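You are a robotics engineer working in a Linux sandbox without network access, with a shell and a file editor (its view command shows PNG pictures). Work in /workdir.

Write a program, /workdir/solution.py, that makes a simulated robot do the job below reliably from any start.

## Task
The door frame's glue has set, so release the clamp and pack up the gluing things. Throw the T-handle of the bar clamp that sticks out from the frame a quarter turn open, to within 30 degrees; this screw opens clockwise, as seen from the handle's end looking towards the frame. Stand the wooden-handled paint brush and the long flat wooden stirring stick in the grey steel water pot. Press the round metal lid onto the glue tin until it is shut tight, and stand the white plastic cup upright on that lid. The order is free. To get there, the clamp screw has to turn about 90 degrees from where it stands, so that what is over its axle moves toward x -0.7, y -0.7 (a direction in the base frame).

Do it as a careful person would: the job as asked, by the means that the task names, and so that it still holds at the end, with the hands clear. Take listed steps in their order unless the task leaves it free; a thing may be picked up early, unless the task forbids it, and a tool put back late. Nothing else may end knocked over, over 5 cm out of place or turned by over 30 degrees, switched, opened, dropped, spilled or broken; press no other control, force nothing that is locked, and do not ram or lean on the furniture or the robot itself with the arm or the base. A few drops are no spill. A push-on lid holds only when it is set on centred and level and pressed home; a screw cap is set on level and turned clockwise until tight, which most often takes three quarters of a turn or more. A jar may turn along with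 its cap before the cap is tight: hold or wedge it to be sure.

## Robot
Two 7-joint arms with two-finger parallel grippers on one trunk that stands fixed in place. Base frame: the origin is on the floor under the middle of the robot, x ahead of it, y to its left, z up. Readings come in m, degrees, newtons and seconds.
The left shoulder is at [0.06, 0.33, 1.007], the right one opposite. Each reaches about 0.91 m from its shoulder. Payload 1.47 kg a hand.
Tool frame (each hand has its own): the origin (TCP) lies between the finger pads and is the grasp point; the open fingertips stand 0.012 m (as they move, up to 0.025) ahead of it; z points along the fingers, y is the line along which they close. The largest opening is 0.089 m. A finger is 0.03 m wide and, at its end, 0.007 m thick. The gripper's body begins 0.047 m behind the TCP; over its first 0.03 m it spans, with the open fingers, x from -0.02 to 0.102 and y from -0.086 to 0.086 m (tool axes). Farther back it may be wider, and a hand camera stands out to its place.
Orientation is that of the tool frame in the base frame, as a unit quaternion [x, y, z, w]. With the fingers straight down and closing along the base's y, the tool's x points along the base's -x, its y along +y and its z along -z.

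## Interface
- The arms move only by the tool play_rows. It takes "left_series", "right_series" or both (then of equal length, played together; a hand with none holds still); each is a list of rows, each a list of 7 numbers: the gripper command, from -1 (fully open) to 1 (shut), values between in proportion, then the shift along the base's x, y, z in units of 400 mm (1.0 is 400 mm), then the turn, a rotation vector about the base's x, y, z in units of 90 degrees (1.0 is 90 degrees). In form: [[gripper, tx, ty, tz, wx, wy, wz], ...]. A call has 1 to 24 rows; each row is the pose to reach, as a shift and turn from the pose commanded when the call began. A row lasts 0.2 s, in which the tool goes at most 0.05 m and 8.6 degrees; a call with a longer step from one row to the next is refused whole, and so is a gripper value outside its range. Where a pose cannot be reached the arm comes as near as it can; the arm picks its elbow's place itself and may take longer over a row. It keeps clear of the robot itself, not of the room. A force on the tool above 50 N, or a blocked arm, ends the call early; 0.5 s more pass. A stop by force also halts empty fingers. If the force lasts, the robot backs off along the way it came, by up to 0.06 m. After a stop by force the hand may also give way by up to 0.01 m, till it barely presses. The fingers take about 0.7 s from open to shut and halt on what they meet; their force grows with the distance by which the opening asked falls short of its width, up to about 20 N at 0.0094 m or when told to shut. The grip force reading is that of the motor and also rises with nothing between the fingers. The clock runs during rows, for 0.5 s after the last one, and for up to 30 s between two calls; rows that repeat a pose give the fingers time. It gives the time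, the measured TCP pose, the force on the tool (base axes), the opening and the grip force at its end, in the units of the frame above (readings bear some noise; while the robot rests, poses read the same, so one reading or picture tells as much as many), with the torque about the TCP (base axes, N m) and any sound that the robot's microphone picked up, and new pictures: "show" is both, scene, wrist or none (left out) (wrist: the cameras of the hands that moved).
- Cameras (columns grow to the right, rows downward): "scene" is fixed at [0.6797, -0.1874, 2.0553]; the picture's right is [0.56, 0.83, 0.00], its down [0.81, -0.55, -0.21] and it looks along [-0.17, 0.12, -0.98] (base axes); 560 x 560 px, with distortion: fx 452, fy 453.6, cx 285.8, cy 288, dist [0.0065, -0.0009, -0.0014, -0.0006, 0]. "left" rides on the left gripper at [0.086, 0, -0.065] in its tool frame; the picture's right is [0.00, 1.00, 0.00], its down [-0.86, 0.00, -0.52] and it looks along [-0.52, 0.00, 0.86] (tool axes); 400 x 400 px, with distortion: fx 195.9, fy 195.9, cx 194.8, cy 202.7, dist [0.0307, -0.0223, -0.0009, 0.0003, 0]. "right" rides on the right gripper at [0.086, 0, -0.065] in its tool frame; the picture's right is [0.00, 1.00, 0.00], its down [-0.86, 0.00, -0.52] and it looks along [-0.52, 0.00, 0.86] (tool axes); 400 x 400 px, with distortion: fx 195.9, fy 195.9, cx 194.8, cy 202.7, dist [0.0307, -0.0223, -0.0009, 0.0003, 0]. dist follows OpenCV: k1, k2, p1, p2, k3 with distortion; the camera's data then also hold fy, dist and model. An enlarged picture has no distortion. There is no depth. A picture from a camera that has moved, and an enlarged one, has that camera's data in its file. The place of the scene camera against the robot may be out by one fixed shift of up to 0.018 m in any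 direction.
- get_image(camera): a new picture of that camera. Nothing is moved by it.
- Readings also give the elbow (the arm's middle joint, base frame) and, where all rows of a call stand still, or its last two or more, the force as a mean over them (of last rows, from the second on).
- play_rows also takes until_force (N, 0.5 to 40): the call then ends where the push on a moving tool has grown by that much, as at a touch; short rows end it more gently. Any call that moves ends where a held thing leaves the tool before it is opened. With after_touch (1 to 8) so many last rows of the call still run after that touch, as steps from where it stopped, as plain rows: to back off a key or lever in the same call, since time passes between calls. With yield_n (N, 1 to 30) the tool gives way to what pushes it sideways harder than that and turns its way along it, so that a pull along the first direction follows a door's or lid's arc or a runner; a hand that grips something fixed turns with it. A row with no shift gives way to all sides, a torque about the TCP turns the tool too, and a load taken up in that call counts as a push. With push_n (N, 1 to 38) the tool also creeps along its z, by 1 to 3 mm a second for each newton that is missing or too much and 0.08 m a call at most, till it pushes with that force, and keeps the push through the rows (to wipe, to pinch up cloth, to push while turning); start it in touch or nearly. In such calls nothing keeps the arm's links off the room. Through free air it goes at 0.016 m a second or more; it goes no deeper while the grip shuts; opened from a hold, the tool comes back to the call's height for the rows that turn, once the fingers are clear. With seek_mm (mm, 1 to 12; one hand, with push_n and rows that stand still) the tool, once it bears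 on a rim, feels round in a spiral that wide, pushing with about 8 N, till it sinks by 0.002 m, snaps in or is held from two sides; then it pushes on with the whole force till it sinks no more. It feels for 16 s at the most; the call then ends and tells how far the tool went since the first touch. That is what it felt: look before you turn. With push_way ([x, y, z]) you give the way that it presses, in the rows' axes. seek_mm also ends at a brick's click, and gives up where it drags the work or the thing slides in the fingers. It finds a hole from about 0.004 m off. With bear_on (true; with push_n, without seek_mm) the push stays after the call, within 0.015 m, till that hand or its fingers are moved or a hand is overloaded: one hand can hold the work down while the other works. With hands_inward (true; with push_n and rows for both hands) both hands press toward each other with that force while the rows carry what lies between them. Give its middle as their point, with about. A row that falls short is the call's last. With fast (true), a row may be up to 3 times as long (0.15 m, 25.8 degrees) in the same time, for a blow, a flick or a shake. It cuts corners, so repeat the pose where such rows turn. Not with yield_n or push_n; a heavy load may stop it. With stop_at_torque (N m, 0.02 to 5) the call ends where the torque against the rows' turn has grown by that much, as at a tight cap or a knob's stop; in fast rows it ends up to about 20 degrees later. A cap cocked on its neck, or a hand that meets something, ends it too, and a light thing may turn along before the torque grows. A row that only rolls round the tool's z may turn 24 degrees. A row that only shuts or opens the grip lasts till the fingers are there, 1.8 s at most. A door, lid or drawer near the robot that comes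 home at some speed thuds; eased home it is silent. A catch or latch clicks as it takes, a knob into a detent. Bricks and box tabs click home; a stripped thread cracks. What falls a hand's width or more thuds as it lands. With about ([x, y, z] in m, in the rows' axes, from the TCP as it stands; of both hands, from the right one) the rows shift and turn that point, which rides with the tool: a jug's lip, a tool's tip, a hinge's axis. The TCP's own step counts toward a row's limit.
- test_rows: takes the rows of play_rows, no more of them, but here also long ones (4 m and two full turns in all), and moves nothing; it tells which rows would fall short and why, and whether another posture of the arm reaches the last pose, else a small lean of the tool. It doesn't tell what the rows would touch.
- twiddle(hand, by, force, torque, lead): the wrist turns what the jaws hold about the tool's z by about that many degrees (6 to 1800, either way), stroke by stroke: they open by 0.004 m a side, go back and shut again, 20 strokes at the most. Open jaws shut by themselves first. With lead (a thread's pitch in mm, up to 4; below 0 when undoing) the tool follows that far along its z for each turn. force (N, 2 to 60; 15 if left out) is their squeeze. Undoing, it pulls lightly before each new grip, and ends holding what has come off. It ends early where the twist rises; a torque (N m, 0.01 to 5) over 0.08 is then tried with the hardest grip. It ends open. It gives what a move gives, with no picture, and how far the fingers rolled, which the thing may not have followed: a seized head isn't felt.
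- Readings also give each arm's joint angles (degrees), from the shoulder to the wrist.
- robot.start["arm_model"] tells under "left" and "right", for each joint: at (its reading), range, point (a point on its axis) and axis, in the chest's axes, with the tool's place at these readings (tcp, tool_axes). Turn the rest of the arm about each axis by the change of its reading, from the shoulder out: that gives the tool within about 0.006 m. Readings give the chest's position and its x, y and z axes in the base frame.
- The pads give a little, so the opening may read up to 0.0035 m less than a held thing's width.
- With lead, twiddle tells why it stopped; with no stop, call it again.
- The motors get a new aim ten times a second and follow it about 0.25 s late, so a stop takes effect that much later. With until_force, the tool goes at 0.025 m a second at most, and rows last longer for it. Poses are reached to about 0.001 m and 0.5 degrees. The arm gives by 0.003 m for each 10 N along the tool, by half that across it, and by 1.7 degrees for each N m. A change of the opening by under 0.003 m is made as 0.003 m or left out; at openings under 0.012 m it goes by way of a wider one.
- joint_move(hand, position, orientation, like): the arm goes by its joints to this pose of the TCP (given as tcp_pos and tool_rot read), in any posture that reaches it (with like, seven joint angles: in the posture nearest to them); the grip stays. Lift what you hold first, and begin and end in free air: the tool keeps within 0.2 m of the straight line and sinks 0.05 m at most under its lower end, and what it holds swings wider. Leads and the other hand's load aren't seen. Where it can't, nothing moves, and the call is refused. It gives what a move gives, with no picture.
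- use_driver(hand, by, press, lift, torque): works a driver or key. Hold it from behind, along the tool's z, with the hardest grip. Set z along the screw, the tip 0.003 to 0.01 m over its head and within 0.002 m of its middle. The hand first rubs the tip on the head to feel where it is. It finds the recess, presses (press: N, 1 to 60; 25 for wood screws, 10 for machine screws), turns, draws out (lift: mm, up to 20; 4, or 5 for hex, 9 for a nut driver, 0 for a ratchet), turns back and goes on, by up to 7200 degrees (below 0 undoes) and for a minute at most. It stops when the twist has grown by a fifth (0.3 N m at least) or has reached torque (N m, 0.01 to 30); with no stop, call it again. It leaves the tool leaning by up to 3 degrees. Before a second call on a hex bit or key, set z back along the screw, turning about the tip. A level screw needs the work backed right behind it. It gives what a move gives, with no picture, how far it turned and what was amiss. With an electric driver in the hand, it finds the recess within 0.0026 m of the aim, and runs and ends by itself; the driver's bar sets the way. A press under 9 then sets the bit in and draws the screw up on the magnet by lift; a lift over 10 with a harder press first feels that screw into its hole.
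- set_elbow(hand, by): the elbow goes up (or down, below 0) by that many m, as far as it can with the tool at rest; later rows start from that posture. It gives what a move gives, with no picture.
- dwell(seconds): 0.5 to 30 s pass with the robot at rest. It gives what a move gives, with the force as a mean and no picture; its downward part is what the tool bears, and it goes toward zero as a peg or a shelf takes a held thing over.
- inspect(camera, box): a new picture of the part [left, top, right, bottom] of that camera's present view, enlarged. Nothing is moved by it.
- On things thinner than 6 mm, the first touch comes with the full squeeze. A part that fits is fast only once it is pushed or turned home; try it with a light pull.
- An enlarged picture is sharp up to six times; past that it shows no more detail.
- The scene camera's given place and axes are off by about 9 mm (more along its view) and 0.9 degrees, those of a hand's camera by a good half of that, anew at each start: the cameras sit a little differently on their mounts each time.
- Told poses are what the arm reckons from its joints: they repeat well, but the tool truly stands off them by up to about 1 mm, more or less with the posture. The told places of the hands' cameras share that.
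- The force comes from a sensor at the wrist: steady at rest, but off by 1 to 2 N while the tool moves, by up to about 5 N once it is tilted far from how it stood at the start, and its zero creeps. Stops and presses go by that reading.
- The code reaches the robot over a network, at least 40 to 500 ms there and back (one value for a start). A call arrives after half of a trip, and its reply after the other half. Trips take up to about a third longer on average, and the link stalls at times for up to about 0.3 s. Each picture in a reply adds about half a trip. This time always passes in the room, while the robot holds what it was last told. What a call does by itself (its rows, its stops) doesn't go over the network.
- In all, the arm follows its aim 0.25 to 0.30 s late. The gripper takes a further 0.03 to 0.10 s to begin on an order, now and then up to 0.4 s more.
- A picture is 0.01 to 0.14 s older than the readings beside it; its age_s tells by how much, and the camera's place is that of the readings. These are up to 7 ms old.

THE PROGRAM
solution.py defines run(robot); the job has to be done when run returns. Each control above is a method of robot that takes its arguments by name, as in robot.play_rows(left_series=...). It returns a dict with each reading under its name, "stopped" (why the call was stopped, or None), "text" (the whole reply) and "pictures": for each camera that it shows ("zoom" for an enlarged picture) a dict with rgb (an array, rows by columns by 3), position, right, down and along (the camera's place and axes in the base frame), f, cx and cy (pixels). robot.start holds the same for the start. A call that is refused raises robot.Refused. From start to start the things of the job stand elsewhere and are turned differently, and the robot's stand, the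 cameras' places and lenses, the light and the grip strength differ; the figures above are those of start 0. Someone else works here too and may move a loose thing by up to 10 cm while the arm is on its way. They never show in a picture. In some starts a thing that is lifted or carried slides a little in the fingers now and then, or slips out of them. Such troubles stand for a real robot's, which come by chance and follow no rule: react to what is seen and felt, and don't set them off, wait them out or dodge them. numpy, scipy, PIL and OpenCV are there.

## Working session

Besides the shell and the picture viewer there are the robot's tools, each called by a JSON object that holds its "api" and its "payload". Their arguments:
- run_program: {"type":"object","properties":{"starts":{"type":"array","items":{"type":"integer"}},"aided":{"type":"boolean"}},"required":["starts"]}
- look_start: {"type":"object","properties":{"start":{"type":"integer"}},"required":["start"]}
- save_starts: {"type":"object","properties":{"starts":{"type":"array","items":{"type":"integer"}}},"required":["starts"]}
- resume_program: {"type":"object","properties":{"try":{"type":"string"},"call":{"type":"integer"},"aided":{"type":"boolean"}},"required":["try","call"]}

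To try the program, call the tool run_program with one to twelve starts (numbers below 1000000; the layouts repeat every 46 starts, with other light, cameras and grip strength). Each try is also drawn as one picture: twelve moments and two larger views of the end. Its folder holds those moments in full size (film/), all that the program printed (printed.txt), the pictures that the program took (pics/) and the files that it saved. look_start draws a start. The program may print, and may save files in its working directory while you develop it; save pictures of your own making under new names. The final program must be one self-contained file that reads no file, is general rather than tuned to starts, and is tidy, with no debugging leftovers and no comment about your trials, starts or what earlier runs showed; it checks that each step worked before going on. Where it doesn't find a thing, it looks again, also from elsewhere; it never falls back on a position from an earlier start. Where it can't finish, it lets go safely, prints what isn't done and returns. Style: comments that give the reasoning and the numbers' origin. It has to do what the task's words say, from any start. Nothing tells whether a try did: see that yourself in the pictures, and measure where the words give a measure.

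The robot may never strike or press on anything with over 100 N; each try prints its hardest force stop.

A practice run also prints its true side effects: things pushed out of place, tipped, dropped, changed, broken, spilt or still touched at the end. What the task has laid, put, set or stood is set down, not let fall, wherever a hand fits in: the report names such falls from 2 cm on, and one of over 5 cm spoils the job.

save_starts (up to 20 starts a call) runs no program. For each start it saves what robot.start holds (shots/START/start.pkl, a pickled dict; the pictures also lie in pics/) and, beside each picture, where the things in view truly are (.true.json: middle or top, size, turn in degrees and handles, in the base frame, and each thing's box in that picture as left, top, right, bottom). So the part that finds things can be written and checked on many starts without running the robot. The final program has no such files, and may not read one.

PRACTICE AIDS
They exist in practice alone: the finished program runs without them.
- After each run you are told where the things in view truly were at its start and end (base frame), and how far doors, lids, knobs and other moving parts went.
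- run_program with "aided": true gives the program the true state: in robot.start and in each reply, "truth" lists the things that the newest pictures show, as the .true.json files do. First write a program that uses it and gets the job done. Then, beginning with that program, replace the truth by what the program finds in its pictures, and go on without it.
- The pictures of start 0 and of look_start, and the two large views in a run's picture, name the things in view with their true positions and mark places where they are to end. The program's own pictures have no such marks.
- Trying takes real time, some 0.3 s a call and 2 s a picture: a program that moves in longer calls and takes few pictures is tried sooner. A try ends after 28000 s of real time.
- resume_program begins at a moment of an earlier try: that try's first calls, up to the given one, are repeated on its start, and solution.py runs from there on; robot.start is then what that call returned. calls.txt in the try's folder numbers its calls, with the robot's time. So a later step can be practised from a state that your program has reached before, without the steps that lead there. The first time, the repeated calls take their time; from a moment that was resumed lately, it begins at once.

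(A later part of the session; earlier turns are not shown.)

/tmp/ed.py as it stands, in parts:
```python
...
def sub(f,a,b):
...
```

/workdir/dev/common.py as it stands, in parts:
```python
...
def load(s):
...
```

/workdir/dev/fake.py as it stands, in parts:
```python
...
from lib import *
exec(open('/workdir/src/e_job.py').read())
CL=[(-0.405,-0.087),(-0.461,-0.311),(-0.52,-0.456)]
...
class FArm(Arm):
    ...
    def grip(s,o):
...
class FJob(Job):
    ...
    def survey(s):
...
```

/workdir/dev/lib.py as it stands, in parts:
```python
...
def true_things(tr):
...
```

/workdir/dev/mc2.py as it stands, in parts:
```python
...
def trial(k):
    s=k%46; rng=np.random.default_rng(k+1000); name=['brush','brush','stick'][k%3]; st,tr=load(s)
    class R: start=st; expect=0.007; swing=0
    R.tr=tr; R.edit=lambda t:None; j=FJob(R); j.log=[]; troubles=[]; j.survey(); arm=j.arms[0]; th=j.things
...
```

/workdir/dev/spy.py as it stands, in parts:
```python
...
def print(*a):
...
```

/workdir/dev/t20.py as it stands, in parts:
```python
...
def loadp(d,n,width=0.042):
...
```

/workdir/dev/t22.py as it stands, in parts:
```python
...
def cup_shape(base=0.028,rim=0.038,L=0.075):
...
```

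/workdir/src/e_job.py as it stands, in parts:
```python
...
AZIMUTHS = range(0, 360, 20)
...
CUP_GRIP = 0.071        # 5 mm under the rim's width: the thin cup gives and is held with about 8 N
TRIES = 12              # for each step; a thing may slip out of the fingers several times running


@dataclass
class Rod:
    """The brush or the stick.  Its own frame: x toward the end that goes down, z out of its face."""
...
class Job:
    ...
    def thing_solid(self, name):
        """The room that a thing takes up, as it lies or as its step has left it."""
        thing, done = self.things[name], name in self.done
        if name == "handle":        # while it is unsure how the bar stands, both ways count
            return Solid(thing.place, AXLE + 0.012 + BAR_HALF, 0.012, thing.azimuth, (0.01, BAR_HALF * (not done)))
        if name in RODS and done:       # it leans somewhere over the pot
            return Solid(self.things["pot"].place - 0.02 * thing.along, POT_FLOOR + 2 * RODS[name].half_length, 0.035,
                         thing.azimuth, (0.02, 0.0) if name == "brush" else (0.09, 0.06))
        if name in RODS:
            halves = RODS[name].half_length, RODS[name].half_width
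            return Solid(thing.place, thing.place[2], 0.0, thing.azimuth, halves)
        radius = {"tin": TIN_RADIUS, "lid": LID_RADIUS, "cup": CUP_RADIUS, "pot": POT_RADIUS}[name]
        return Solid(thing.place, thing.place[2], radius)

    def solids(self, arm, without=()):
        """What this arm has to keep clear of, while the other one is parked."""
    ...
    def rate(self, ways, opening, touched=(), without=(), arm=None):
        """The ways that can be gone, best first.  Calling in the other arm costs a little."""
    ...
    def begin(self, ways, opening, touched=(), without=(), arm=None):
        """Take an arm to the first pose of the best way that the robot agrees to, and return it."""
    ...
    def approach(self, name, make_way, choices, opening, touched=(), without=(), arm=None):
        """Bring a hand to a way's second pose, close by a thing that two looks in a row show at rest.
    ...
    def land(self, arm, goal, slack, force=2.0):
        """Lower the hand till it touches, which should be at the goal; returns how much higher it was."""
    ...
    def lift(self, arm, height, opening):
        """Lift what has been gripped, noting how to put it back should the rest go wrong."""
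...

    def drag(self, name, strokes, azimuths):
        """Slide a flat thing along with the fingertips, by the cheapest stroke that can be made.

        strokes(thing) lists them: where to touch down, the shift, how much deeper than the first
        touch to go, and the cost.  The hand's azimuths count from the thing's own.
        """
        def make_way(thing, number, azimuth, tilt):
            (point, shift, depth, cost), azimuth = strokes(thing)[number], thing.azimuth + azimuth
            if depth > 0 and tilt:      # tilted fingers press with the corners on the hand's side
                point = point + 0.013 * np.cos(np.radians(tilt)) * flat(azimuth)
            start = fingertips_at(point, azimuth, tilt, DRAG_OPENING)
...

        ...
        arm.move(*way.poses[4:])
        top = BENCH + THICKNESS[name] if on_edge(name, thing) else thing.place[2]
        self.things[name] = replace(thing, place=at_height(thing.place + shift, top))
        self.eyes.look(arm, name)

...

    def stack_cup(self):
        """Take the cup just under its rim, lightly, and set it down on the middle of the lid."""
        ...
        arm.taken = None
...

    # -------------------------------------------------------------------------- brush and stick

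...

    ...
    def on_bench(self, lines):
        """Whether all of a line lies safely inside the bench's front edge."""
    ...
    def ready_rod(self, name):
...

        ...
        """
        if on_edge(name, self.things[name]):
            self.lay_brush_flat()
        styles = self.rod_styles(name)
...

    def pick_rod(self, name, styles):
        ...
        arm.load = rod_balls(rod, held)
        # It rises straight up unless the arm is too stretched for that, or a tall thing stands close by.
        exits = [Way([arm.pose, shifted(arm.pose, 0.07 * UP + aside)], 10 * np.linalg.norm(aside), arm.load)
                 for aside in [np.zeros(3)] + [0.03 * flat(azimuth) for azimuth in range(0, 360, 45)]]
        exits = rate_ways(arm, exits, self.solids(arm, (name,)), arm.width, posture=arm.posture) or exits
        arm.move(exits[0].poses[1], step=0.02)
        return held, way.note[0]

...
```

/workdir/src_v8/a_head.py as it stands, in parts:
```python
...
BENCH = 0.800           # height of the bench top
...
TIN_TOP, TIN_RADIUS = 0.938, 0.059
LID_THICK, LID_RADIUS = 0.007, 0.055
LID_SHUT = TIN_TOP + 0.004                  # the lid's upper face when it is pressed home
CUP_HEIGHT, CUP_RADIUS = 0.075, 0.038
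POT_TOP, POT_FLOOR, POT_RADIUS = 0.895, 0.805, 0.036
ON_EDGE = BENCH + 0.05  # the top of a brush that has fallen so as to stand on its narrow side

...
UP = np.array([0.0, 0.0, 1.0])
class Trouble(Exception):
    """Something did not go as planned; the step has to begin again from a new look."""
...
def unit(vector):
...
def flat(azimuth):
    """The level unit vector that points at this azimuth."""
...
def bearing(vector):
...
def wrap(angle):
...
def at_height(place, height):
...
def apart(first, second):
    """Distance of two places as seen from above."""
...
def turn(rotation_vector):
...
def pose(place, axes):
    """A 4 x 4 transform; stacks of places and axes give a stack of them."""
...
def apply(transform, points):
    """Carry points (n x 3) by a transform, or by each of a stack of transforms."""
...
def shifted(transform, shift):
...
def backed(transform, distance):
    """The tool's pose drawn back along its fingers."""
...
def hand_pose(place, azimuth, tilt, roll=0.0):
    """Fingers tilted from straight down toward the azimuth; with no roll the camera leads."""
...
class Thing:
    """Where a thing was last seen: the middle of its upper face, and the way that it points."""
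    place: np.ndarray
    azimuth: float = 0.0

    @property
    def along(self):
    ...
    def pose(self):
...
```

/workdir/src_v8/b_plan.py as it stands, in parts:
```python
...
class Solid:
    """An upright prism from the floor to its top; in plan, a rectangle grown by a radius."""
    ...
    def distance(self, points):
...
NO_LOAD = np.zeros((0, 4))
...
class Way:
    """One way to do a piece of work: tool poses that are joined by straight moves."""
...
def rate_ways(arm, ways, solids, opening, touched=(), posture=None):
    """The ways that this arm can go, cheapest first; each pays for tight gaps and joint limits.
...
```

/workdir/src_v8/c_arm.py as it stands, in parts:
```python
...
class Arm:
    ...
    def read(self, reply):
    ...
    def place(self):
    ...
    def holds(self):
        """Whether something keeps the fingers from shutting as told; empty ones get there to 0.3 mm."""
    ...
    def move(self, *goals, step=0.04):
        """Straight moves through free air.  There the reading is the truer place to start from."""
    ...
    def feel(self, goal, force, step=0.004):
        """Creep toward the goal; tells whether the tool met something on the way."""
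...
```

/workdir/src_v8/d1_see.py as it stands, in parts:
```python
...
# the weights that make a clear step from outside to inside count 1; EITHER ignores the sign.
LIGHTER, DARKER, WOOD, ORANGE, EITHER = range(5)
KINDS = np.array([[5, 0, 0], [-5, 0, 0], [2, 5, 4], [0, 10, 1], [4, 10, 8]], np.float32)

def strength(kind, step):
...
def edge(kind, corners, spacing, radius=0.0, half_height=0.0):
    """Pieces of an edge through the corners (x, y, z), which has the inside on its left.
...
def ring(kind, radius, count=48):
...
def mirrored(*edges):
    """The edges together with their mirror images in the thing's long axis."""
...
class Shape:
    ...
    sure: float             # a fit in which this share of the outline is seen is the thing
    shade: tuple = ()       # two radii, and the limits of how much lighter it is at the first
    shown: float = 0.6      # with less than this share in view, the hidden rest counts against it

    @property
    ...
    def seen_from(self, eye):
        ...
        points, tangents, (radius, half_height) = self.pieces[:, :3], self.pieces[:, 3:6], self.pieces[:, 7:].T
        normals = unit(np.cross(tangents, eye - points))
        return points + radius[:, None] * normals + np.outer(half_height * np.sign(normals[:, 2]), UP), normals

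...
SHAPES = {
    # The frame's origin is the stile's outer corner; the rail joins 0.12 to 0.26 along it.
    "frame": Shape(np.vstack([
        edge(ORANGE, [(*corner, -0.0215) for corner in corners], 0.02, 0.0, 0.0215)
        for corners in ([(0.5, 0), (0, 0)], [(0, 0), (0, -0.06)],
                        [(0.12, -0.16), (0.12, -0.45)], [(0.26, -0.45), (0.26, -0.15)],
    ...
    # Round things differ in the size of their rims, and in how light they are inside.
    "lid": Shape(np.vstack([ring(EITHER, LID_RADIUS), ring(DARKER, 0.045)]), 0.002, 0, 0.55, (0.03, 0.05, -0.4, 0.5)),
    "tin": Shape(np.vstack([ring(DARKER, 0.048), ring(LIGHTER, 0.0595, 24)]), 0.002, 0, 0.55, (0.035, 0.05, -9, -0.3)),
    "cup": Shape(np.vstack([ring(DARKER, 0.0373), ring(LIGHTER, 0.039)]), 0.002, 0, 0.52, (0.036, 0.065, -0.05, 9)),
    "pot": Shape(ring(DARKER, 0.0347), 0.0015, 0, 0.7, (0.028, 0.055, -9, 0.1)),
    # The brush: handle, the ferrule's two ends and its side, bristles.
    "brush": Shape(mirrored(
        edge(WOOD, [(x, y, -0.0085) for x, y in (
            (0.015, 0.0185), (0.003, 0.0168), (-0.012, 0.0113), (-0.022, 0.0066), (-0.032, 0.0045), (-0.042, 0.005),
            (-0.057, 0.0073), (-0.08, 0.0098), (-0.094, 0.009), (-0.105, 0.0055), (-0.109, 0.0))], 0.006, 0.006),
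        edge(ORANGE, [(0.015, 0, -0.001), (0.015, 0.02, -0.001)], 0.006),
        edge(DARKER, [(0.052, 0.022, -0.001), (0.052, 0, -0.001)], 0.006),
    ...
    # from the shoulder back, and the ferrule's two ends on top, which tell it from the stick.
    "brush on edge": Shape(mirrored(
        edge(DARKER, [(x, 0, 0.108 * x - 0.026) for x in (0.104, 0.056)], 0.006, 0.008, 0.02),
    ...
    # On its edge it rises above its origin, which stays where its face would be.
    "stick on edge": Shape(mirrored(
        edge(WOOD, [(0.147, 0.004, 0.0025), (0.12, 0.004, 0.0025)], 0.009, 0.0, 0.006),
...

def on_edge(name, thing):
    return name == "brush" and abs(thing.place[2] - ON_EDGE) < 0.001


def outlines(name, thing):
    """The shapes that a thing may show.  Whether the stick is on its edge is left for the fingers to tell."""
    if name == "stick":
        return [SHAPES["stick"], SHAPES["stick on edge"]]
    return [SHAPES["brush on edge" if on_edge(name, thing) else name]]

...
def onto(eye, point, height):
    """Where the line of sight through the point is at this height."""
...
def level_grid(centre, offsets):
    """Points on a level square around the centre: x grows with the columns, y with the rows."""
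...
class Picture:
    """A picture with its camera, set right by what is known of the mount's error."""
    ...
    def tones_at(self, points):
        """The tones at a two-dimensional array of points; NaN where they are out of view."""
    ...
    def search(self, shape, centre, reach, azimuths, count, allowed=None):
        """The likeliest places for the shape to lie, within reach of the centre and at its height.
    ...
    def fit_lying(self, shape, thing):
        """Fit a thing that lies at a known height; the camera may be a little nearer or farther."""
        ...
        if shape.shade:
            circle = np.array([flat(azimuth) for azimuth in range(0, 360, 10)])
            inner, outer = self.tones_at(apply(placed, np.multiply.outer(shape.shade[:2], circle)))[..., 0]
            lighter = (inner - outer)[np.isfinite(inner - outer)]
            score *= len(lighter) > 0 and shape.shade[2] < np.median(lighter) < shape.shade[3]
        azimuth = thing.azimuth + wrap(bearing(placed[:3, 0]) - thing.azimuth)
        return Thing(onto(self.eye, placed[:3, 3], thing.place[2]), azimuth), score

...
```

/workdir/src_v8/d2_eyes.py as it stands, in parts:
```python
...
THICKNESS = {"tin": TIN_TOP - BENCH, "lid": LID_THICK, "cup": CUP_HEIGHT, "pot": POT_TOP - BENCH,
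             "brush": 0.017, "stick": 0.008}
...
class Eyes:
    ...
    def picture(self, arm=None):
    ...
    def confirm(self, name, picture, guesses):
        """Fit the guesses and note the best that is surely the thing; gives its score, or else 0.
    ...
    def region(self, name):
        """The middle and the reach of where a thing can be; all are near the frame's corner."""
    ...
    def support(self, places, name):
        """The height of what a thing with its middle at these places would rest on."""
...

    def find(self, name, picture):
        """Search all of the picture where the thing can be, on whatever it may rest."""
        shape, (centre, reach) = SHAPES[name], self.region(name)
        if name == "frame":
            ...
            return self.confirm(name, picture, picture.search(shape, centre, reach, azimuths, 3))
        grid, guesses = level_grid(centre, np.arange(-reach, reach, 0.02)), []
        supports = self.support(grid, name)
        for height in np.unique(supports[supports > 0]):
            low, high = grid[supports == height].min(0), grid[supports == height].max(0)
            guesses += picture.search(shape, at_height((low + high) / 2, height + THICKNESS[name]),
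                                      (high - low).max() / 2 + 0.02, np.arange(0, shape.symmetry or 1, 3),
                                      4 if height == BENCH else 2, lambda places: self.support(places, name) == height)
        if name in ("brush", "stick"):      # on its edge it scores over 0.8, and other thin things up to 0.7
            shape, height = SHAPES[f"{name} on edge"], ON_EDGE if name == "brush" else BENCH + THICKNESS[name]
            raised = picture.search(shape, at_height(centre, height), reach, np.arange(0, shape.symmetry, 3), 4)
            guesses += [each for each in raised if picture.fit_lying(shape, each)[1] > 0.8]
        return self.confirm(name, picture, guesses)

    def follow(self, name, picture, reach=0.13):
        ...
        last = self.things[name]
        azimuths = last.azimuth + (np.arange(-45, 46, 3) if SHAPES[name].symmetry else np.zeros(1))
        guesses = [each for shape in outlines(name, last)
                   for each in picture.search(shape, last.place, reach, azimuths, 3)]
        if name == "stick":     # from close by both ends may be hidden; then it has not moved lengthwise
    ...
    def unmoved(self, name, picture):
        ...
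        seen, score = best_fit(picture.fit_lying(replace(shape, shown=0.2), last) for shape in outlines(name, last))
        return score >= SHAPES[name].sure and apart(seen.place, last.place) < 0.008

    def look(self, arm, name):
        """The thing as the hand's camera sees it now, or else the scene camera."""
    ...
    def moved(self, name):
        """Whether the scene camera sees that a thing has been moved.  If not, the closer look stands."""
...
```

```bash
cd /workdir/dev; cat > t23.py <<'EOF'
from t22 import *
sh=cup_shape(0.030,0.039,0.076)
circle=np.array([flat(a) for a in range(0,360,10)])
def steps(p,th):
    i,o=p.tones_at(apply(th.pose,np.multiply.outer((0.018,0.085),circle))); return np.nanmedian(i-o,0).round(2).tolist()
def go(p,cen,tag,thr=0.6):
    g=[]
    for m in level_grid(cen,np.arange(-0.375,0.4,0.15)).reshape(-1,3): g+=p.search(sh,m,0.08,np.arange(0,360,6),1)
    f=sorted((p.fit_lying(sh,x) for x in g),key=lambda e:-e[1])
    return [(tag,x.place[:2].round(2).tolist(),round(float(s),2),['%.2f'%v for v in steps(p,x)]) for x,s in f[:3] if s>thr]
def one(s):
    st,tr=load(s); th=true_things(tr); e=Off(); e.things=th; cen=at_height(e.region('cup')[0],0.834); out=[]
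    for cam in('scene','right'): out+=go(Picture(cam,st['pictures'][cam],np.zeros(6)),cen,'%d %s'%(s,cam),0.68)
    return out
if __name__=='__main__':
  for d,c,ns in (('033_start1018',(0.798,-0.222),('205_scene','211_right','213_right','226_right')),('033_start1014',None,('190_scene','192_right','196_right','201_right','206_right'))):
    for n in ns:
        for r in go(loadp(d,n,0.089),np.array([0.65,-0.4 if c else -0.7,0.834]),n,0.65): print(*r)
  with Pool(2) as P_:
    for o in P_.map(one,range(46)):
        for r in o: print(*r)
EOF
OMP_NUM_THREADS=1 python3 t23.py 2>&1 | tr -d "'"
```

```text
205_scene [0.79, -0.22] 0.93 [1.02, -0.09, -0.07]
205_scene [0.52, -0.7] 0.7 [0.45, 0.06, 0.08]
211_right [0.8, -0.22] 0.94 [1.02, -0.08, -0.06]
211_right [0.8, -0.22] 0.94 [1.02, -0.08, -0.06]
213_right [0.8, -0.22] 0.98 [0.94, -0.09, -0.08]
213_right [0.53, -0.72] 0.82 [0.44, 0.07, 0.10]
213_right [1.05, -0.58] 0.79 [0.48, -0.01, -0.01]
226_right [0.54, -0.69] 0.69 [0.43, 0.03, 0.06]
190_scene [0.36, -1.15] 0.78 [0.48, 0.01, 0.05]
190_scene [0.4, -0.8] 0.72 [0.79, -0.05, -0.00]
192_right [0.41, -0.81] 0.92 [0.68, -0.07, -0.05]
192_right [0.97, -1.05] 0.69 [-0.01, 0.02, 0.06]
196_right [0.41, -0.81] 0.83 [0.87, -0.08, -0.07]
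196_right [0.41, -0.45] 0.7 [0.22, -0.07, -0.13]
201_right [0.41, -0.81] 0.93 [0.76, -0.07, -0.04]
206_right [0.41, -0.81] 0.81 [0.96, -0.07, -0.05]
0 scene [0.56, -0.66] 0.69 [0.41, 0.06, 0.10]
0 right [0.78, -0.16] 0.79 [0.62, -0.08, -0.10]
0 right [0.53, -0.69] 0.7 [-0.04, 0.15, 0.22]
0 right [0.81, -0.16] 0.69 [0.46, -0.18, -0.16]
1 scene [1.0, -0.85] 0.7 [0.18, 0.02, 0.02]
2 scene [-0.06, -0.91] 0.76 [0.60, 0.07, 0.06]
2 scene [-0.04, -0.91] 0.69 [0.66, 0.08, 0.06]
2 right [0.51, -0.88] 0.78 [0.54, -0.07, -0.05]
3 right [0.5, -0.72] 0.74 [0.32, -0.07, -0.06]
4 right [0.52, -0.66] 0.76 [0.13, 0.15, 0.22]
4 right [0.52, -0.66] 0.75 [0.13, 0.15, 0.22]
4 right [0.83, -0.19] 0.7 [0.54, -0.23, -0.21]
5 scene [1.04, -0.65] 0.83 [0.55, 0.02, 0.02]
5 right [0.93, -0.36] 0.91 [0.57, -0.07, -0.05]
5 right [0.97, -0.37] 0.69 [0.42, -0.15, -0.12]
6 right [0.24, -0.47] 0.75 [0.35, -0.00, 0.07]
7 scene [0.92, -0.29] 0.77 [0.01, -0.07, -0.01]
7 right [0.9, -0.29] 0.96 [0.61, -0.08, -0.03]
7 right [0.54, -0.68] 0.7 [-0.01, 0.14, 0.21]
8 right [0.77, -0.27] 0.92 [0.52, -0.06, -0.02]
8 right [0.53, -0.67] 0.79 [-0.03, 0.16, 0.21]
9 scene [1.07, -0.57] 0.87 [0.51, 0.01, 0.04]
9 scene [0.33, -0.68] 0.71 [0.33, -0.00, 0.05]
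9 right [0.85, -0.25] 0.8 [0.61, -0.09, -0.08]
9 right [0.85, -0.25] 0.8 [0.61, -0.09, -0.08]
11 right [0.88, -0.35] 0.96 [0.55, -0.06, -0.04]
11 right [0.23, -0.53] 0.76 [0.34, 0.00, 0.07]
12 right [0.8, -0.18] 0.9 [0.66, -0.08, -0.03]
12 right [0.8, -0.18] 0.85 [0.66, -0.08, -0.03]
12 right [0.23, -0.47] 0.78 [0.34, 0.00, 0.07]
13 scene [0.38, -1.15] 0.74 [0.60, 0.01, 0.04]
13 scene [-0.05, -0.91] 0.69 [0.47, 0.07, 0.10]
13 right [0.49, -0.72] 0.76 [0.38, -0.06, -0.06]
14 right [0.8, -0.15] 0.7 [0.61, -0.10, -0.12]
14 right [0.55, -0.16] 0.68 [0.51, -0.01, 0.09]
15 scene [0.4, -1.0] 0.79 [0.44, 0.09, 0.11]
15 right [0.65, -0.48] 0.75 [0.43, -0.08, -0.07]
16 right [0.88, -0.34] 0.9 [0.58, -0.06, -0.05]
18 right [0.45, -0.82] 0.78 [0.50, -0.07, -0.05]
19 scene [0.92, -0.3] 0.72 [-0.11, -0.08, -0.02]
19 right [0.92, -0.31] 0.94 [0.59, -0.07, -0.04]
19 right [0.54, -0.68] 0.77 [0.08, 0.14, 0.22]
20 scene [0.85, -0.28] 0.7 [-0.10, -0.06, -0.02]
20 scene [0.55, -0.72] 0.68 [0.61, 0.01, 0.01]
20 right [0.86, -0.3] 0.94 [0.71, -0.06, -0.03]
21 scene [0.53, -0.69] 0.81 [0.12, 0.13, 0.23]
22 scene [1.02, -0.58] 0.8 [0.47, 0.02, 0.05]
22 scene [0.47, -0.36] 0.7 [-1.46, 0.34, 0.25]
22 right [0.89, -0.3] 0.97 [0.63, -0.06, -0.04]
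22 right [0.57, -0.7] 0.78 [-0.05, 0.15, 0.21]
22 right [0.57, -0.7] 0.69 [-0.02, 0.15, 0.21]
23 right [0.87, -0.28] 0.95 [0.62, -0.07, -0.05]
23 right [0.56, -0.71] 0.77 [0.00, 0.14, 0.20]
24 right [0.84, -0.3] 0.94 [0.57, -0.07, -0.04]
24 right [0.2, -0.5] 0.77 [0.33, 0.01, 0.08]
25 scene [-0.08, -0.95] 0.69 [0.47, 0.09, 0.14]
26 scene [1.05, -0.58] 0.86 [0.55, 0.01, 0.04]
26 scene [0.28, -0.71] 0.69 [0.32, 0.00, 0.07]
26 scene [0.61, -0.6] 0.68 [-0.14, -0.01, -0.03]
26 right [0.78, -0.24] 0.86 [0.59, -0.07, -0.02]
26 right [0.54, -0.68] 0.8 [0.12, 0.16, 0.21]
27 right [0.84, -0.24] 0.95 [0.61, -0.07, -0.04]
27 right [0.84, -0.24] 0.95 [0.60, -0.07, -0.04]
27 right [0.84, -0.24] 0.92 [0.62, -0.06, -0.04]
28 scene [0.53, -0.71] 0.77 [0.49, 0.07, 0.08]
28 right [0.8, -0.19] 0.89 [0.63, -0.10, -0.09]
28 right [0.8, -0.19] 0.88 [0.63, -0.11, -0.09]
28 right [0.53, -0.67] 0.8 [0.03, 0.17, 0.24]
29 right [0.89, -0.3] 0.95 [0.59, -0.06, -0.04]
30 right [0.74, -0.2] 0.87 [0.58, -0.07, -0.05]
30 right [0.2, -0.5] 0.79 [0.32, 0.01, 0.07]
31 scene [0.51, -0.72] 0.69 [0.42, 0.07, 0.07]
31 scene [0.25, -0.69] 0.69 [0.35, -0.00, 0.05]
31 scene [0.51, -0.73] 0.68 [0.39, 0.07, 0.08]
31 right [0.83, -0.22] 0.91 [0.60, -0.09, -0.07]
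31 right [0.83, -0.22] 0.91 [0.60, -0.09, -0.07]
31 right [0.52, -0.68] 0.75 [0.05, 0.16, 0.23]
32 scene [1.02, -0.57] 0.77 [0.61, -0.00, 0.02]
32 right [0.8, -0.19] 0.87 [0.68, -0.10, -0.08]
32 right [0.8, -0.19] 0.87 [0.68, -0.11, -0.08]
32 right [0.53, -0.67] 0.81 [0.09, 0.15, 0.22]
33 scene [1.03, -0.58] 0.85 [0.63, -0.00, 0.03]
33 scene [0.55, -0.72] 0.78 [0.73, 0.05, 0.03]
33 right [0.86, -0.28] 0.94 [0.61, -0.06, -0.03]
33 right [0.23, -0.47] 0.75 [0.38, -0.00, 0.07]
33 right [0.95, -0.63] 0.72 [-0.02, -0.01, -0.03]
34 scene [0.31, -1.2] 0.8 [0.53, 0.03, 0.06]
34 scene [-0.13, -0.94] 0.72 [0.36, 0.08, 0.08]
34 scene [0.29, -0.58] 0.71 [-0.06, 0.07, 0.07]
34 right [0.44, -0.72] 0.82 [0.50, -0.18, -0.13]
35 scene [0.48, -0.76] 0.77 [0.51, 0.07, 0.08]
35 scene [0.48, -0.76] 0.77 [0.51, 0.07, 0.08]
35 right [0.82, -0.3] 0.93 [0.63, -0.06, -0.02]
35 right [0.2, -0.5] 0.78 [0.35, 0.01, 0.07]
36 right [0.76, -0.16] 0.79 [0.53, -0.08, -0.07]
36 right [0.23, -0.48] 0.74 [0.35, 0.01, 0.08]
37 right [0.84, -0.22] 0.93 [0.62, -0.07, -0.08]
37 right [0.84, -0.22] 0.92 [0.64, -0.08, -0.07]
38 scene [0.54, -0.67] 0.7 [0.41, 0.07, 0.09]
38 right [0.55, -0.68] 0.8 [-0.07, 0.15, 0.20]
39 scene [0.21, -0.71] 0.7 [0.22, 0.01, 0.02]
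39 right [0.81, -0.32] 0.86 [0.54, -0.07, -0.04]
39 right [0.5, -0.71] 0.76 [0.06, 0.17, 0.22]
40 right [0.8, -0.18] 0.89 [0.61, -0.08, -0.04]
40 right [0.54, -0.67] 0.79 [0.12, 0.15, 0.23]
40 right [0.54, -0.67] 0.76 [0.12, 0.15, 0.22]
41 right [0.8, -0.2] 0.83 [0.59, -0.10, -0.08]
41 right [0.8, -0.2] 0.83 [0.59, -0.10, -0.08]
41 right [0.53, -0.68] 0.68 [0.13, 0.16, 0.21]
42 right [0.89, -0.27] 0.89 [0.65, -0.07, -0.04]
42 right [1.13, -0.62] 0.73 [0.31, -0.01, -0.01]
42 right [0.58, -0.72] 0.68 [0.01, 0.16, 0.21]
43 scene [1.02, -0.59] 0.75 [0.60, 0.01, 0.03]
43 right [0.24, -0.47] 0.71 [0.34, 0.01, 0.07]
43 right [0.71, -0.14] 0.68 [-1.07, 0.24, 0.16]
44 right [0.8, -0.19] 0.9 [0.59, -0.07, -0.05]
44 right [0.8, -0.19] 0.88 [0.59, -0.07, -0.05]
44 right [0.23, -0.47] 0.73 [0.35, 0.00, 0.08]
45 right [0.99, -0.57] 0.77 [0.54, 0.03, 0.03]
45 right [0.53, -0.68] 0.77 [0.03, 0.16, 0.22]
```

```bash
cd /workdir; cat > /tmp/e1.py <<'EOF'
exec(open('/tmp/ed.py').read())
sub('a_head.py','''CUP_HEIGHT, CUP_RADIUS = 0.075, 0.038
''','''CUP_HEIGHT, CUP_RADIUS = 0.075, 0.038
CUP_AXIS, CUP_SLOPE = 0.034, 7.0            # of the tapered cup on its side: its middle's height, its axis' rise
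''')
sub('a_head.py','''    """Where a thing was last seen: the middle of its upper face, and the way that it points."""
    place: np.ndarray
    azimuth: float = 0.0
''','''    """Where a thing was last seen: the middle of its upper face, and the way that it points."""
    place: np.ndarray
    azimuth: float = 0.0
    fallen: bool = False    # it has come to rest on its side; a cup's place is then the middle of its axis
''')
sub('d1_see.py','''LIGHTER, DARKER, WOOD, ORANGE, EITHER = range(5)
KINDS = np.array([[5, 0, 0], [-5, 0, 0], [2, 5, 4], [0, 10, 1], [4, 10, 8]], np.float32)''','''LIGHTER, DARKER, WOOD, ORANGE, WHITE, EITHER = range(6)
KINDS = np.array([[5, 0, 0], [-5, 0, 0], [2, 5, 4], [0, 10, 1], [2, -8, 0], [4, 10, 8]], np.float32)''')
sub('d1_see.py','''@dataclass
class Shape:''','''def lying_cup():
    """The cup's sides along x, and the discs of its base and its rim, which are 0.03 and 0.039 in radius."""
    def short(x, y, way):
        return (np.array([x, y, 0.0]) + np.outer([-0.001, 0.001], way)) @ turn([0, CUP_SLOPE, 0])
    sides = [edge(WHITE, short(x, 0, [-1, 0, 0]), 1, 0.0345 + 0.12 * x) for x in np.linspace(-0.032, 0.032, 10)]
    discs = [edge(WHITE, short(0.038 * end, share * radius, [0, end, 0]), 1, 0.0, radius * np.sqrt(1 - share ** 2))
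             for end, radius in ((-1, 0.03), (1, 0.039)) for share in np.linspace(0.1, 0.8, 5)]
    return mirrored(*sides, *discs)


@dataclass
class Shape:''')
sub('d1_see.py','''    shade: tuple = ()       # two radii, and the limits of how much lighter it is at the first
    shown: float = 0.6      # with less than this share in view, the hidden rest counts against it
''','''    shade: tuple = ()       # a kind, two radii, and the limits of that kind of step from the second to the first
    shown: float = 0.6      # with less than this share in view, the hidden rest counts against it
    slope: float = 0.0      # its upright sides lean back by this angle
''')
sub('d1_see.py','''        normals = unit(np.cross(tangents, eye - points))
        return points + radius[:, None] * normals + np.outer(half_height * np.sign(normals[:, 2]), UP), normals''','''        normals, up = unit(np.cross(tangents, eye - points)), flat(90.0 + self.slope)[[0, 2, 1]]
        return points + radius[:, None] * normals + np.outer(half_height * np.sign(normals @ up), up), normals''')
sub('d1_see.py','''    "lid": Shape(np.vstack([ring(EITHER, LID_RADIUS), ring(DARKER, 0.045)]), 0.002, 0, 0.55, (0.03, 0.05, -0.4, 0.5)),
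    "tin": Shape(np.vstack([ring(DARKER, 0.048), ring(LIGHTER, 0.0595, 24)]), 0.002, 0, 0.55, (0.035, 0.05, -9, -0.3)),
    "cup": Shape(np.vstack([ring(DARKER, 0.0373), ring(LIGHTER, 0.039)]), 0.002, 0, 0.52, (0.036, 0.065, -0.05, 9)),
    "pot": Shape(ring(DARKER, 0.0347), 0.0015, 0, 0.7, (0.028, 0.055, -9, 0.1)),
''','''    "lid": Shape(np.vstack([ring(EITHER, LID_RADIUS), ring(DARKER, 0.045)]), 0.002, 0, 0.55,
                 (LIGHTER, 0.03, 0.05, -2.0, 2.5)),
    "tin": Shape(np.vstack([ring(DARKER, 0.048), ring(LIGHTER, 0.0595, 24)]), 0.002, 0, 0.55,
                 (DARKER, 0.035, 0.05, 1.5, np.inf)),
    "cup": Shape(np.vstack([ring(DARKER, 0.0373), ring(LIGHTER, 0.039)]), 0.002, 0, 0.52,
                 (LIGHTER, 0.036, 0.065, -0.25, np.inf)),
    "pot": Shape(ring(DARKER, 0.0347), 0.0015, 0, 0.7, (DARKER, 0.028, 0.055, -0.5, np.inf)),
    # Wooden blocks have much the same outline as a fallen cup, but stand out by 1.3 at most, and it by 1.9.
    "fallen cup": Shape(lying_cup(), 0.003, 360, 0.62, (WHITE, 0.018, 0.085, 1.5, np.inf), 0.7, CUP_SLOPE),
''')
sub('d1_see.py','"brush on edge": Shape','"fallen brush": Shape')
sub('d1_see.py','"stick on edge": Shape','"fallen stick": Shape')
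sub('d1_see.py','''def on_edge(name, thing):
    return name == "brush" and abs(thing.place[2] - ON_EDGE) < 0.001


''','')
sub('d1_see.py','''        return [SHAPES["stick"], SHAPES["stick on edge"]]
    return [SHAPES["brush on edge" if on_edge(name, thing) else name]]''','''        return [SHAPES["stick"], SHAPES["fallen stick"]]
    return [SHAPES[f"fallen {name}" if thing.fallen else name]]''')
sub('d1_see.py','''            circle = np.array([flat(azimuth) for azimuth in range(0, 360, 10)])
            inner, outer = self.tones_at(apply(placed, np.multiply.outer(shape.shade[:2], circle)))[..., 0]
            lighter = (inner - outer)[np.isfinite(inner - outer)]
            score *= len(lighter) > 0 and shape.shade[2] < np.median(lighter) < shape.shade[3]
        azimuth = thing.azimuth + wrap(bearing(placed[:3, 0]) - thing.azimuth)
        return Thing(onto(self.eye, placed[:3, 3], thing.place[2]), azimuth), score''','''            (kind, *radii, low, high), circle = shape.shade, [flat(azimuth) for azimuth in range(0, 360, 10)]
            inner, outer = self.tones_at(apply(placed, np.multiply.outer(radii, circle)))
            steps = strength(kind, inner - outer)
            score *= np.isfinite(steps).any() and low < np.nanmedian(steps) < high
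        azimuth = thing.azimuth + wrap(bearing(placed[:3, 0]) - thing.azimuth)
        return replace(thing, place=onto(self.eye, placed[:3, 3], thing.place[2]), azimuth=azimuth), score''')
sub('d2_eyes.py','''    def find(self, name, picture):
        """Search all of the picture where the thing can be, on whatever it may rest."""
''','''    def sweep(self, name, picture, shape, thickness, centre, reach):
        """Guesses for a thing within reach of the centre, on whatever it may rest there."""
        grid, guesses = level_grid(centre, np.arange(-reach, reach, 0.02)), []
        supports = self.support(grid, name)
        for height in np.unique(supports[supports > 0]):
            low, high = grid[supports == height].min(0), grid[supports == height].max(0)
            guesses += picture.search(shape, at_height((low + high) / 2, height + thickness),
                                      (high - low).max() / 2 + 0.02, np.arange(0, shape.symmetry or 1, 3),
                                      4 if height == BENCH else 2, lambda places: self.support(places, name) == height)
        return guesses

    def find(self, name, picture):
        """Search all of the picture where the thing can be."""
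''')
sub('d2_eyes.py','''        grid, guesses = level_grid(centre, np.arange(-reach, reach, 0.02)), []
        supports = self.support(grid, name)
        for height in np.unique(supports[supports > 0]):
            low, high = grid[supports == height].min(0), grid[supports == height].max(0)
            guesses += picture.search(shape, at_height((low + high) / 2, height + THICKNESS[name]),
                                      (high - low).max() / 2 + 0.02, np.arange(0, shape.symmetry or 1, 3),
                                      4 if height == BENCH else 2, lambda places: self.support(places, name) == height)
        if name in ("brush", "stick"):      # on its edge it scores over 0.8, and other thin things up to 0.7
            shape, height = SHAPES[f"{name} on edge"], ON_EDGE if name == "brush" else BENCH + THICKNESS[name]
            raised = picture.search(shape, at_height(centre, height), reach, np.arange(0, shape.symmetry, 3), 4)
            guesses += [each for each in raised if picture.fit_lying(shape, each)[1] > 0.8]
        return self.confirm(name, picture, guesses)
''','''        guesses = self.sweep(name, picture, shape, THICKNESS[name], centre, reach)
        if name in ("brush", "stick"):      # on its edge it scores over 0.8, and other thin things up to 0.7
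            shape, height = SHAPES[f"fallen {name}"], ON_EDGE if name == "brush" else BENCH + THICKNESS[name]
            raised = picture.search(shape, at_height(centre, height), reach, np.arange(0, shape.symmetry, 3), 4)
            guesses += [replace(each, fallen=True) for each in raised if picture.fit_lying(shape, each)[1] > 0.8]
        score = self.confirm(name, picture, guesses)
        if score or name != "cup" or name not in self.things:
            return score
        # A fallen cup's outline changes much with the line of sight, so it is sought patch by patch.
        patches = level_grid(centre, np.arange(0.08 - reach, reach, 0.15)).reshape(-1, 3)
        return self.confirm(name, picture, [replace(each, fallen=True) for patch in patches for each in
                                            self.sweep(name, picture, SHAPES["fallen cup"], CUP_AXIS, patch, 0.08)])
''')
sub('d2_eyes.py','''        azimuths = last.azimuth + (np.arange(-45, 46, 3) if SHAPES[name].symmetry else np.zeros(1))
        guesses = [each for shape in outlines(name, last)
                   for each in picture.search(shape, last.place, reach, azimuths, 3)]''','''        guesses = [replace(each, fallen=last.fallen) for shape in outlines(name, last)
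                   for each in picture.search(shape, last.place, reach,
                                              last.azimuth + (np.arange(-45, 46, 3) if shape.symmetry else [0]), 3)]''')
sub('d2_eyes.py','''        return score >= SHAPES[name].sure and apart(seen.place, last.place) < 0.008''','''        return score >= SHAPES[name].sure and apart(seen.place, last.place) < 0.008''')
sub('e_job.py','''            return Solid(thing.place, thing.place[2], 0.0, thing.azimuth, halves)
''','''            return Solid(thing.place, thing.place[2], 0.0, thing.azimuth, halves)
        if thing.fallen:        # the cup, which is as long as it is wide; its rim is 43 mm over its middle
            return Solid(thing.place, thing.place[2] + 0.043, 0.0, thing.azimuth, (CUP_RADIUS, CUP_RADIUS))
''')
sub('e_job.py','''        top = BENCH + THICKNESS[name] if on_edge(name, thing) else thing.place[2]
        self.things[name] = replace(thing, place=at_height(thing.place + shift, top))''','''        top = BENCH + THICKNESS[name] if thing.fallen else thing.place[2]
        self.things[name] = Thing(at_height(thing.place + shift, top), thing.azimuth)''')
sub('e_job.py','''        if on_edge(name, self.things[name]):
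''','''        if name == "brush" and self.things[name].fallen:
''')
sub('e_job.py','''    def drag(self, name, strokes, azimuths):''','''    def rise(self, arm, name):
        """Raise a lifted thing straight up, unless the arm is too stretched for that or a tall thing is close by."""
        exits = [Way([arm.pose, shifted(arm.pose, 0.07 * UP + aside)], 10 * np.linalg.norm(aside), arm.load)
                 for aside in [np.zeros(3)] + [0.03 * flat(azimuth) for azimuth in range(0, 360, 45)]]
        exits = rate_ways(arm, exits, self.solids(arm, (name,)), arm.width, posture=arm.posture) or exits
        arm.move(exits[0].poses[1], step=0.02)

    def drag(self, name, strokes, azimuths):''')
sub('e_job.py','''        # It rises straight up unless the arm is too stretched for that, or a tall thing stands close by.
        exits = [Way([arm.pose, shifted(arm.pose, 0.07 * UP + aside)], 10 * np.linalg.norm(aside), arm.load)
                 for aside in [np.zeros(3)] + [0.03 * flat(azimuth) for azimuth in range(0, 360, 45)]]
        exits = rate_ways(arm, exits, self.solids(arm, (name,)), arm.width, posture=arm.posture) or exits
        arm.move(exits[0].poses[1], step=0.02)
        return held''','''        self.rise(arm, name)
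        return held''')
s=open('/workdir/src/e_job.py').read()
a=s.index('    def stack_cup(self):'); b=s.index('    # -------------------------------------------------------------------------- brush and stick')
s=s[:a]+'''    def poses_on_lid(self, azimuth, tilt, roll=0.0):
        """The hand's poses to set the cup down: over the lid, on it, drawn back and away."""
        placed = hand_pose(self.things["lid"].place + (CUP_HEIGHT - CUP_HOLD) * UP, azimuth, tilt, roll)
        return [shifted(placed, 0.025 * UP), placed, backed(placed, 0.08), shifted(backed(placed, 0.1), 0.03 * UP)]

    def pick_cup(self, arm, grasp):
        """Take the cup just under its rim, lightly, and lift it a little."""
        if arm.feel(grasp, 2.5):
            raise Trouble("a finger met the cup's rim")
        arm.grip(CUP_GRIP)
        if not arm.holds() or arm.width > 0.08:
            raise Trouble("the fingers missed the cup")
        self.lift(arm, 0.03, FULL_OPEN)
        if self.eyes.moved("lid"):
            self.things["tin"] = Thing(at_height(self.things["lid"].place, TIN_TOP))
            raise Trouble("the tin has been moved")

    def fetch_standing_cup(self):
        """Carry the cup level to over the lid; gives the way that ends with setting it down."""
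        def make_way(cup, azimuth, tilt, swing):
            grasp, last = hand_pose(cup.place - CUP_HOLD * UP, azimuth, tilt), self.poses_on_lid(azimuth + swing, tilt)
            # A stretched arm cannot lift straight up, so a far cup comes nearer as it rises.
            shift, share = (last[0] - grasp)[:3, 3], 1.0 - 0.2 / max(apart(cup.place, last[0][:3, 3]), 0.2)
            return Way([backed(grasp, 0.13), backed(grasp, 0.07), grasp, shifted(grasp, 0.03 * UP),
                        shifted(grasp, shift * [share, share, 1.0]), *last],
                       ((tilt - 35) / 20) ** 2 + abs(swing) / 120)

        way = self.approach("cup", make_way, product(AZIMUTHS, (20, 35, 45, 55, 62), range(-120, 121, 30)),
                            FULL_OPEN, touched=("cup",))
        self.pick_cup(way.arm, way.poses[2])
        way.arm.move(*way.poses[4:6], step=0.025)
        return way

    def fetch_fallen_cup(self):
        """Take a cup that lies on its side, and turn it upright on the way to the lid.

        The hand's poses are laid out in the cup's own frame, just as if it stood.  Tilted by more than
        115 degrees from its axis, the gripper's body would bear on the cup's side.
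        """
        def ways_onto_lid(tilt, roll):
            balls = apply(np.linalg.inv(hand_pose(np.zeros(3), 0, tilt, roll)), np.outer([-0.015, -0.045], UP))
            lasts = [self.poses_on_lid(azimuth, tilt, roll) for azimuth in AZIMUTHS]
            return [Way([shifted(last[0], 0.03 * UP), *last], load=np.column_stack([balls, [0.042, 0.036]]))
                    for last in lasts]

        def make_way(cup, azimuth, *style):
            own = cup.pose @ pose(np.zeros(3), turn([0, 90 - CUP_SLOPE, 0]))       # z to its rim, x down
            grasp = own @ hand_pose((CUP_HEIGHT / 2 - CUP_HOLD) * UP, azimuth, *style)
            return Way([backed(grasp, 0.13), backed(grasp, 0.07), grasp, shifted(grasp, 0.03 * UP)],
                       styles[style] + (azimuth / 15) ** 2 + ((style[0] - 60) / 40) ** 2)

        arm, styles = self.arms[0], {}
        for style in product(range(25, 116, 15), (0, 180)):
            for best in self.rate(ways_onto_lid(*style), FULL_OPEN, ("lid", "tin"), ("cup",), arm)[:1]:
                styles[style] = best.cost
        choices = [(azimuth, *style) for azimuth in range(-30, 31, 10) for style in styles]
        way = self.approach("cup", make_way, choices, FULL_OPEN, without=("cup",), arm=arm)
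        self.pick_cup(arm, way.poses[2])
        ways = ways_onto_lid(*way.note[1:])
        arm.load = ways[0].load
        self.rise(arm, "cup")
        return self.begin(ways, arm.opening, ("lid", "tin"), ("cup",), arm)

    def stack_cup(self):
        """Set the cup down by feel on the middle of the lid."""
        def on_lid(cup):
            return cup.place[2] > TIN_TOP and not cup.fallen and apart(cup.place, self.things["lid"].place) < 0.02

        if on_lid(self.things["cup"]):
            return
        way = self.fetch_fallen_cup() if self.things["cup"].fallen else self.fetch_standing_cup()
        arm = way.arm
        self.land(arm, way.poses[-3], 0.012, 1.5)
        arm.taken, arm.load = None, NO_LOAD
        arm.grip(FULL_OPEN)
        self.things["cup"] = Thing(self.things["lid"].place + CUP_HEIGHT * UP)
        arm.move(backed(arm.pose, 0.08), step=0.02)
        if not on_lid(self.eyes.look(arm, "cup")):
            raise Trouble("the cup is not on the middle of the lid")
        arm.move(way.poses[-1])

'''+s[b:]
open('/workdir/src/e_job.py','w').write(s)
sub('e_job.py','''TRIES = 12 ''','''CUP_HOLD = 0.006        # it is held this far under its rim
TRIES = 12 ''')
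EOF
python3 /tmp/e1.py; sed -i 's/class R: start=st; expect=0.007; swing=0/class R: start=st; expect=0.007; swing=0; Refused=KeyError/' dev/fake.py; grep -n "on_edge\|on edge" dev/*.py src/*.py | cut -c1-140; cat dev/mc2.py
```

```text
dev/t10.py:7:    sh=SHAPES['brush on edge']; tr=Thing(at_height(t['centre'],ON_EDGE),t['yaw']); th2,s2=p.fit_lying(sh,tr)
dev/t12.py:6:    d=pickle.load(open(f,'rb')); t=d['all']['paint brush']; p=pic2(d); sh=SHAPES['brush on edge']
dev/t14.py:8:    c,r=e.region('brush'); sh=SHAPES['brush on edge']
dev/t17.py:1:# stick on edge: find / follow on the saved pictures of try 028, and false positives on the others
dev/t19.py:4:V=[mk(h) for h in (0.004,0.003,0.002,0.001,0.0)]+[SHAPES['stick on edge']]
"""Offline planning with a rod lying anywhere, any way round."""
from fake import *
def trial(k):
    s=k%46; rng=np.random.default_rng(k+1000); name=['brush','brush','stick'][k%3]; st,tr=load(s)
    class R: start=st; expect=0.007; swing=0
    R.tr=tr; R.edit=lambda t:None; j=FJob(R); j.log=[]; troubles=[]; j.survey(); arm=j.arms[0]; th=j.things
    th['lid']=Thing(at_height(th['tin'].place,LID_SHUT)); th['cup']=Thing(th['lid'].place+CUP_HEIGHT*UP); j.done|={'handle','lid','cup'}
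    while True:
        new=Thing(at_height(j.eyes.region(name)[0]+rng.uniform(-.4,.4,3),th[name].place[2]),rng.uniform(0,360)); line=RODS[name].line(new)
        if j.gaps(name,line).min()>0.005 and j.on_bench(line) and 0.3<apart(new.place,arm.chain.shoulder)<0.86: th[name]=new; break
    info='%s r%.2f az%d gap%.0f'%(name,apart(new.place,arm.chain.shoulder),wrap(new.azimuth-bearing(new.place-arm.chain.shoulder)),1000*j.gaps(name,line).min())
    def attempt(n,*acts):
        if len(troubles)>1: return False
        try:
            for a in acts: a()
            return True
        except Trouble as e: troubles.append(n+':'+str(e)[:30]); j.failed+=j.begun[-1:]; j.arms[0].taken=None; j.arms[0].load=NO_LOAD; return False
    j.attempt=attempt
    with contextlib.redirect_stdout(io.StringIO()): j.work()
    return '%d L%d %s %s %s %s'%(k,s,'ok' if len(j.done)==5 else 'FAIL',info,troubles[:2],' '.join(j.log).replace('r:',''))
if __name__=='__main__':
    from multiprocessing import Pool
    ks=range(int(sys.argv[1]),int(sys.argv[2])) if sys.argv[1]!='k' else [int(a) for a in sys.argv[2:]]
    with Pool(2) as p:
        for r in p.imap(trial,ks): print(r,flush=True)
```

```bash
cd /workdir; cat > /tmp/e2.py <<'EOF'
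exec(open('/tmp/ed.py').read())
sub('d2_eyes.py','''        guesses = [replace(each, fallen=last.fallen) for shape in outlines(name, last)
                   for each in picture.search(shape, last.place, reach,
                                              last.azimuth + (np.arange(-45, 46, 3) if shape.symmetry else [0]), 3)]''','''        shapes = outlines(name, last)
        azimuths = last.azimuth + (np.arange(-45, 46, 3) if shapes[0].symmetry else np.zeros(1))
        guesses = [replace(each, fallen=last.fallen) for shape in shapes
                   for each in picture.search(shape, last.place, reach, azimuths, 3)]''')
EOF
python3 /tmp/e2.py; sed -i 's/class R: start=st; expect=0.007; swing=0$/class R: start=st; expect=0.007; swing=0; Refused=KeyError/' dev/mc2.py dev/mc3.py; sed -i "s/'brush on edge'/'fallen brush'/; s/'stick on edge'/'fallen stick'/" dev/t1[0-9].py
cat > dev/mc4.py <<'EOF'
"""Offline planning with the cup on its side, somewhere near its way to the tin."""
from fake import *
def setup(k):
    s=k%46; rng=np.random.default_rng(k+2000); st,tr=load(s)
    class R: start=st; expect=0.007; swing=0; Refused=KeyError
    R.tr=tr; R.edit=lambda t:None; j=FJob(R); j.log=[]; j.survey(); arm=j.arms[0]; th=j.things
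    th['lid']=Thing(at_height(th['tin'].place,LID_SHUT)); j.done|={'handle','lid'}
    home=th['cup'].place
    while True:
        p=home+rng.uniform(0,1)**2*(th['tin'].place-home)+rng.normal(size=3)*0.05
        new=Thing(at_height(p,BENCH+CUP_AXIS),rng.uniform(0,360),True)
        pts=at_height(p,BENCH+0.03)+np.array([0.037*a*new.along+(0.034+0.004*a)*b*new.across for a in(-1,0,1) for b in(-1,0,1)])
        gap=min(so.distance(pts).min() for n,so in j.solids(arm,('cup','bench','stick','brush')).items())
        if gap>0 and j.on_bench(pts): th['cup']=new; break
    return j,new,gap
def trial(k):
    j,new,gap=setup(k); arm=j.arms[0]; t=time.time()
    info='r%.2f az%d gap%.0f'%(apart(new.place,arm.chain.shoulder),wrap(new.azimuth-bearing(new.place-arm.chain.shoulder)),1000*gap)
    try: j.stack_cup(); res='ok'
    except Trouble as e: res='FAIL '+str(e)[:30]
    return '%d %s %s %.0fs %s'%(k,res,info,time.time()-t,' '.join(j.log).replace('r:',''))
if __name__=='__main__':
    from multiprocessing import Pool
    ks=range(int(sys.argv[1]),int(sys.argv[2])) if sys.argv[1]!='k' else [int(a) for a in sys.argv[2:]]
    with Pool(2) as p:
        for r in p.imap(trial,ks): print(r,flush=True)
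EOF
cd dev; OMP_NUM_THREADS=1 python3 mc4.py 0 92 > /tmp/mc4.txt; grep -c ok /tmp/mc4.txt; grep FAIL /tmp/mc4.txt; grep ok /tmp/mc4.txt | head -14
```

```text
75
1 FAIL no way within reach r0.65 az-153 gap21 1s 
4 FAIL no way within reach r0.71 az-174 gap43 1s 
14 FAIL no way within reach r0.64 az-89 gap11 1s 
19 FAIL no way within reach r0.90 az72 gap11 1s 
23 FAIL no way within reach r0.87 az-107 gap47 1s 
24 FAIL no way within reach r0.72 az-10 gap6 1s 
31 FAIL no way within reach r0.84 az-9 gap32 1s 
32 FAIL no way within reach r0.64 az32 gap0 1s 
33 FAIL no way within reach r0.85 az-31 gap14 1s 
34 FAIL no way within reach r0.49 az-139 gap2 1s 
36 FAIL no way within reach r0.69 az49 gap0 1s 
37 FAIL no way within reach r0.49 az-110 gap7 1s 
48 FAIL no way within reach r0.45 az34 gap11 1s 
50 FAIL no way within reach r0.68 az-147 gap24 1s 
54 FAIL no way within reach r0.59 az152 gap4 1s 
63 FAIL no way within reach r0.84 az-118 gap36 1s 
86 FAIL no way within reach r0.72 az79 gap8 1s 
0 ok r0.70 az-140 gap42 1s 2.3(0.0,70,0.0) 0.3
2 ok r0.63 az-115 gap27 1s 1.7(0.0,55,180) 0.4
3 ok r0.54 az34 gap33 1s 3.6(0.0,70,0.0) 0.5
5 ok r0.69 az0 gap47 1s 5.0(0.0,100,0.0) 2.7
6 ok r0.74 az-100 gap14 1s 4.2(10,55,180) 0.4
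7 ok r0.67 az104 gap126 1s 2.0(0.0,55,180) 0.4
8 ok r0.64 az-154 gap50 1s 3.8(-10,70,0.0) 0.3
9 ok r0.70 az109 gap13 1s 3.4(-10,70,0.0) 0.3
10 ok r0.48 az12 gap120 1s 2.0(0.0,70,0.0) 0.8
11 ok r0.63 az-130 gap20 1s 3.3(-10,70,0.0) 0.3
12 ok r0.74 az-66 gap58 1s 5.0(10,85,0.0) 0.6
13 ok r0.56 az-16 gap25 1s 4.1(10,70,0.0) 0.5
15 ok r0.56 az71 gap35 1s 3.3(0.0,70,0.0) 0.4
16 ok r0.73 az-29 gap61 1s 5.9(0.0,100,0.0) 2.6
```

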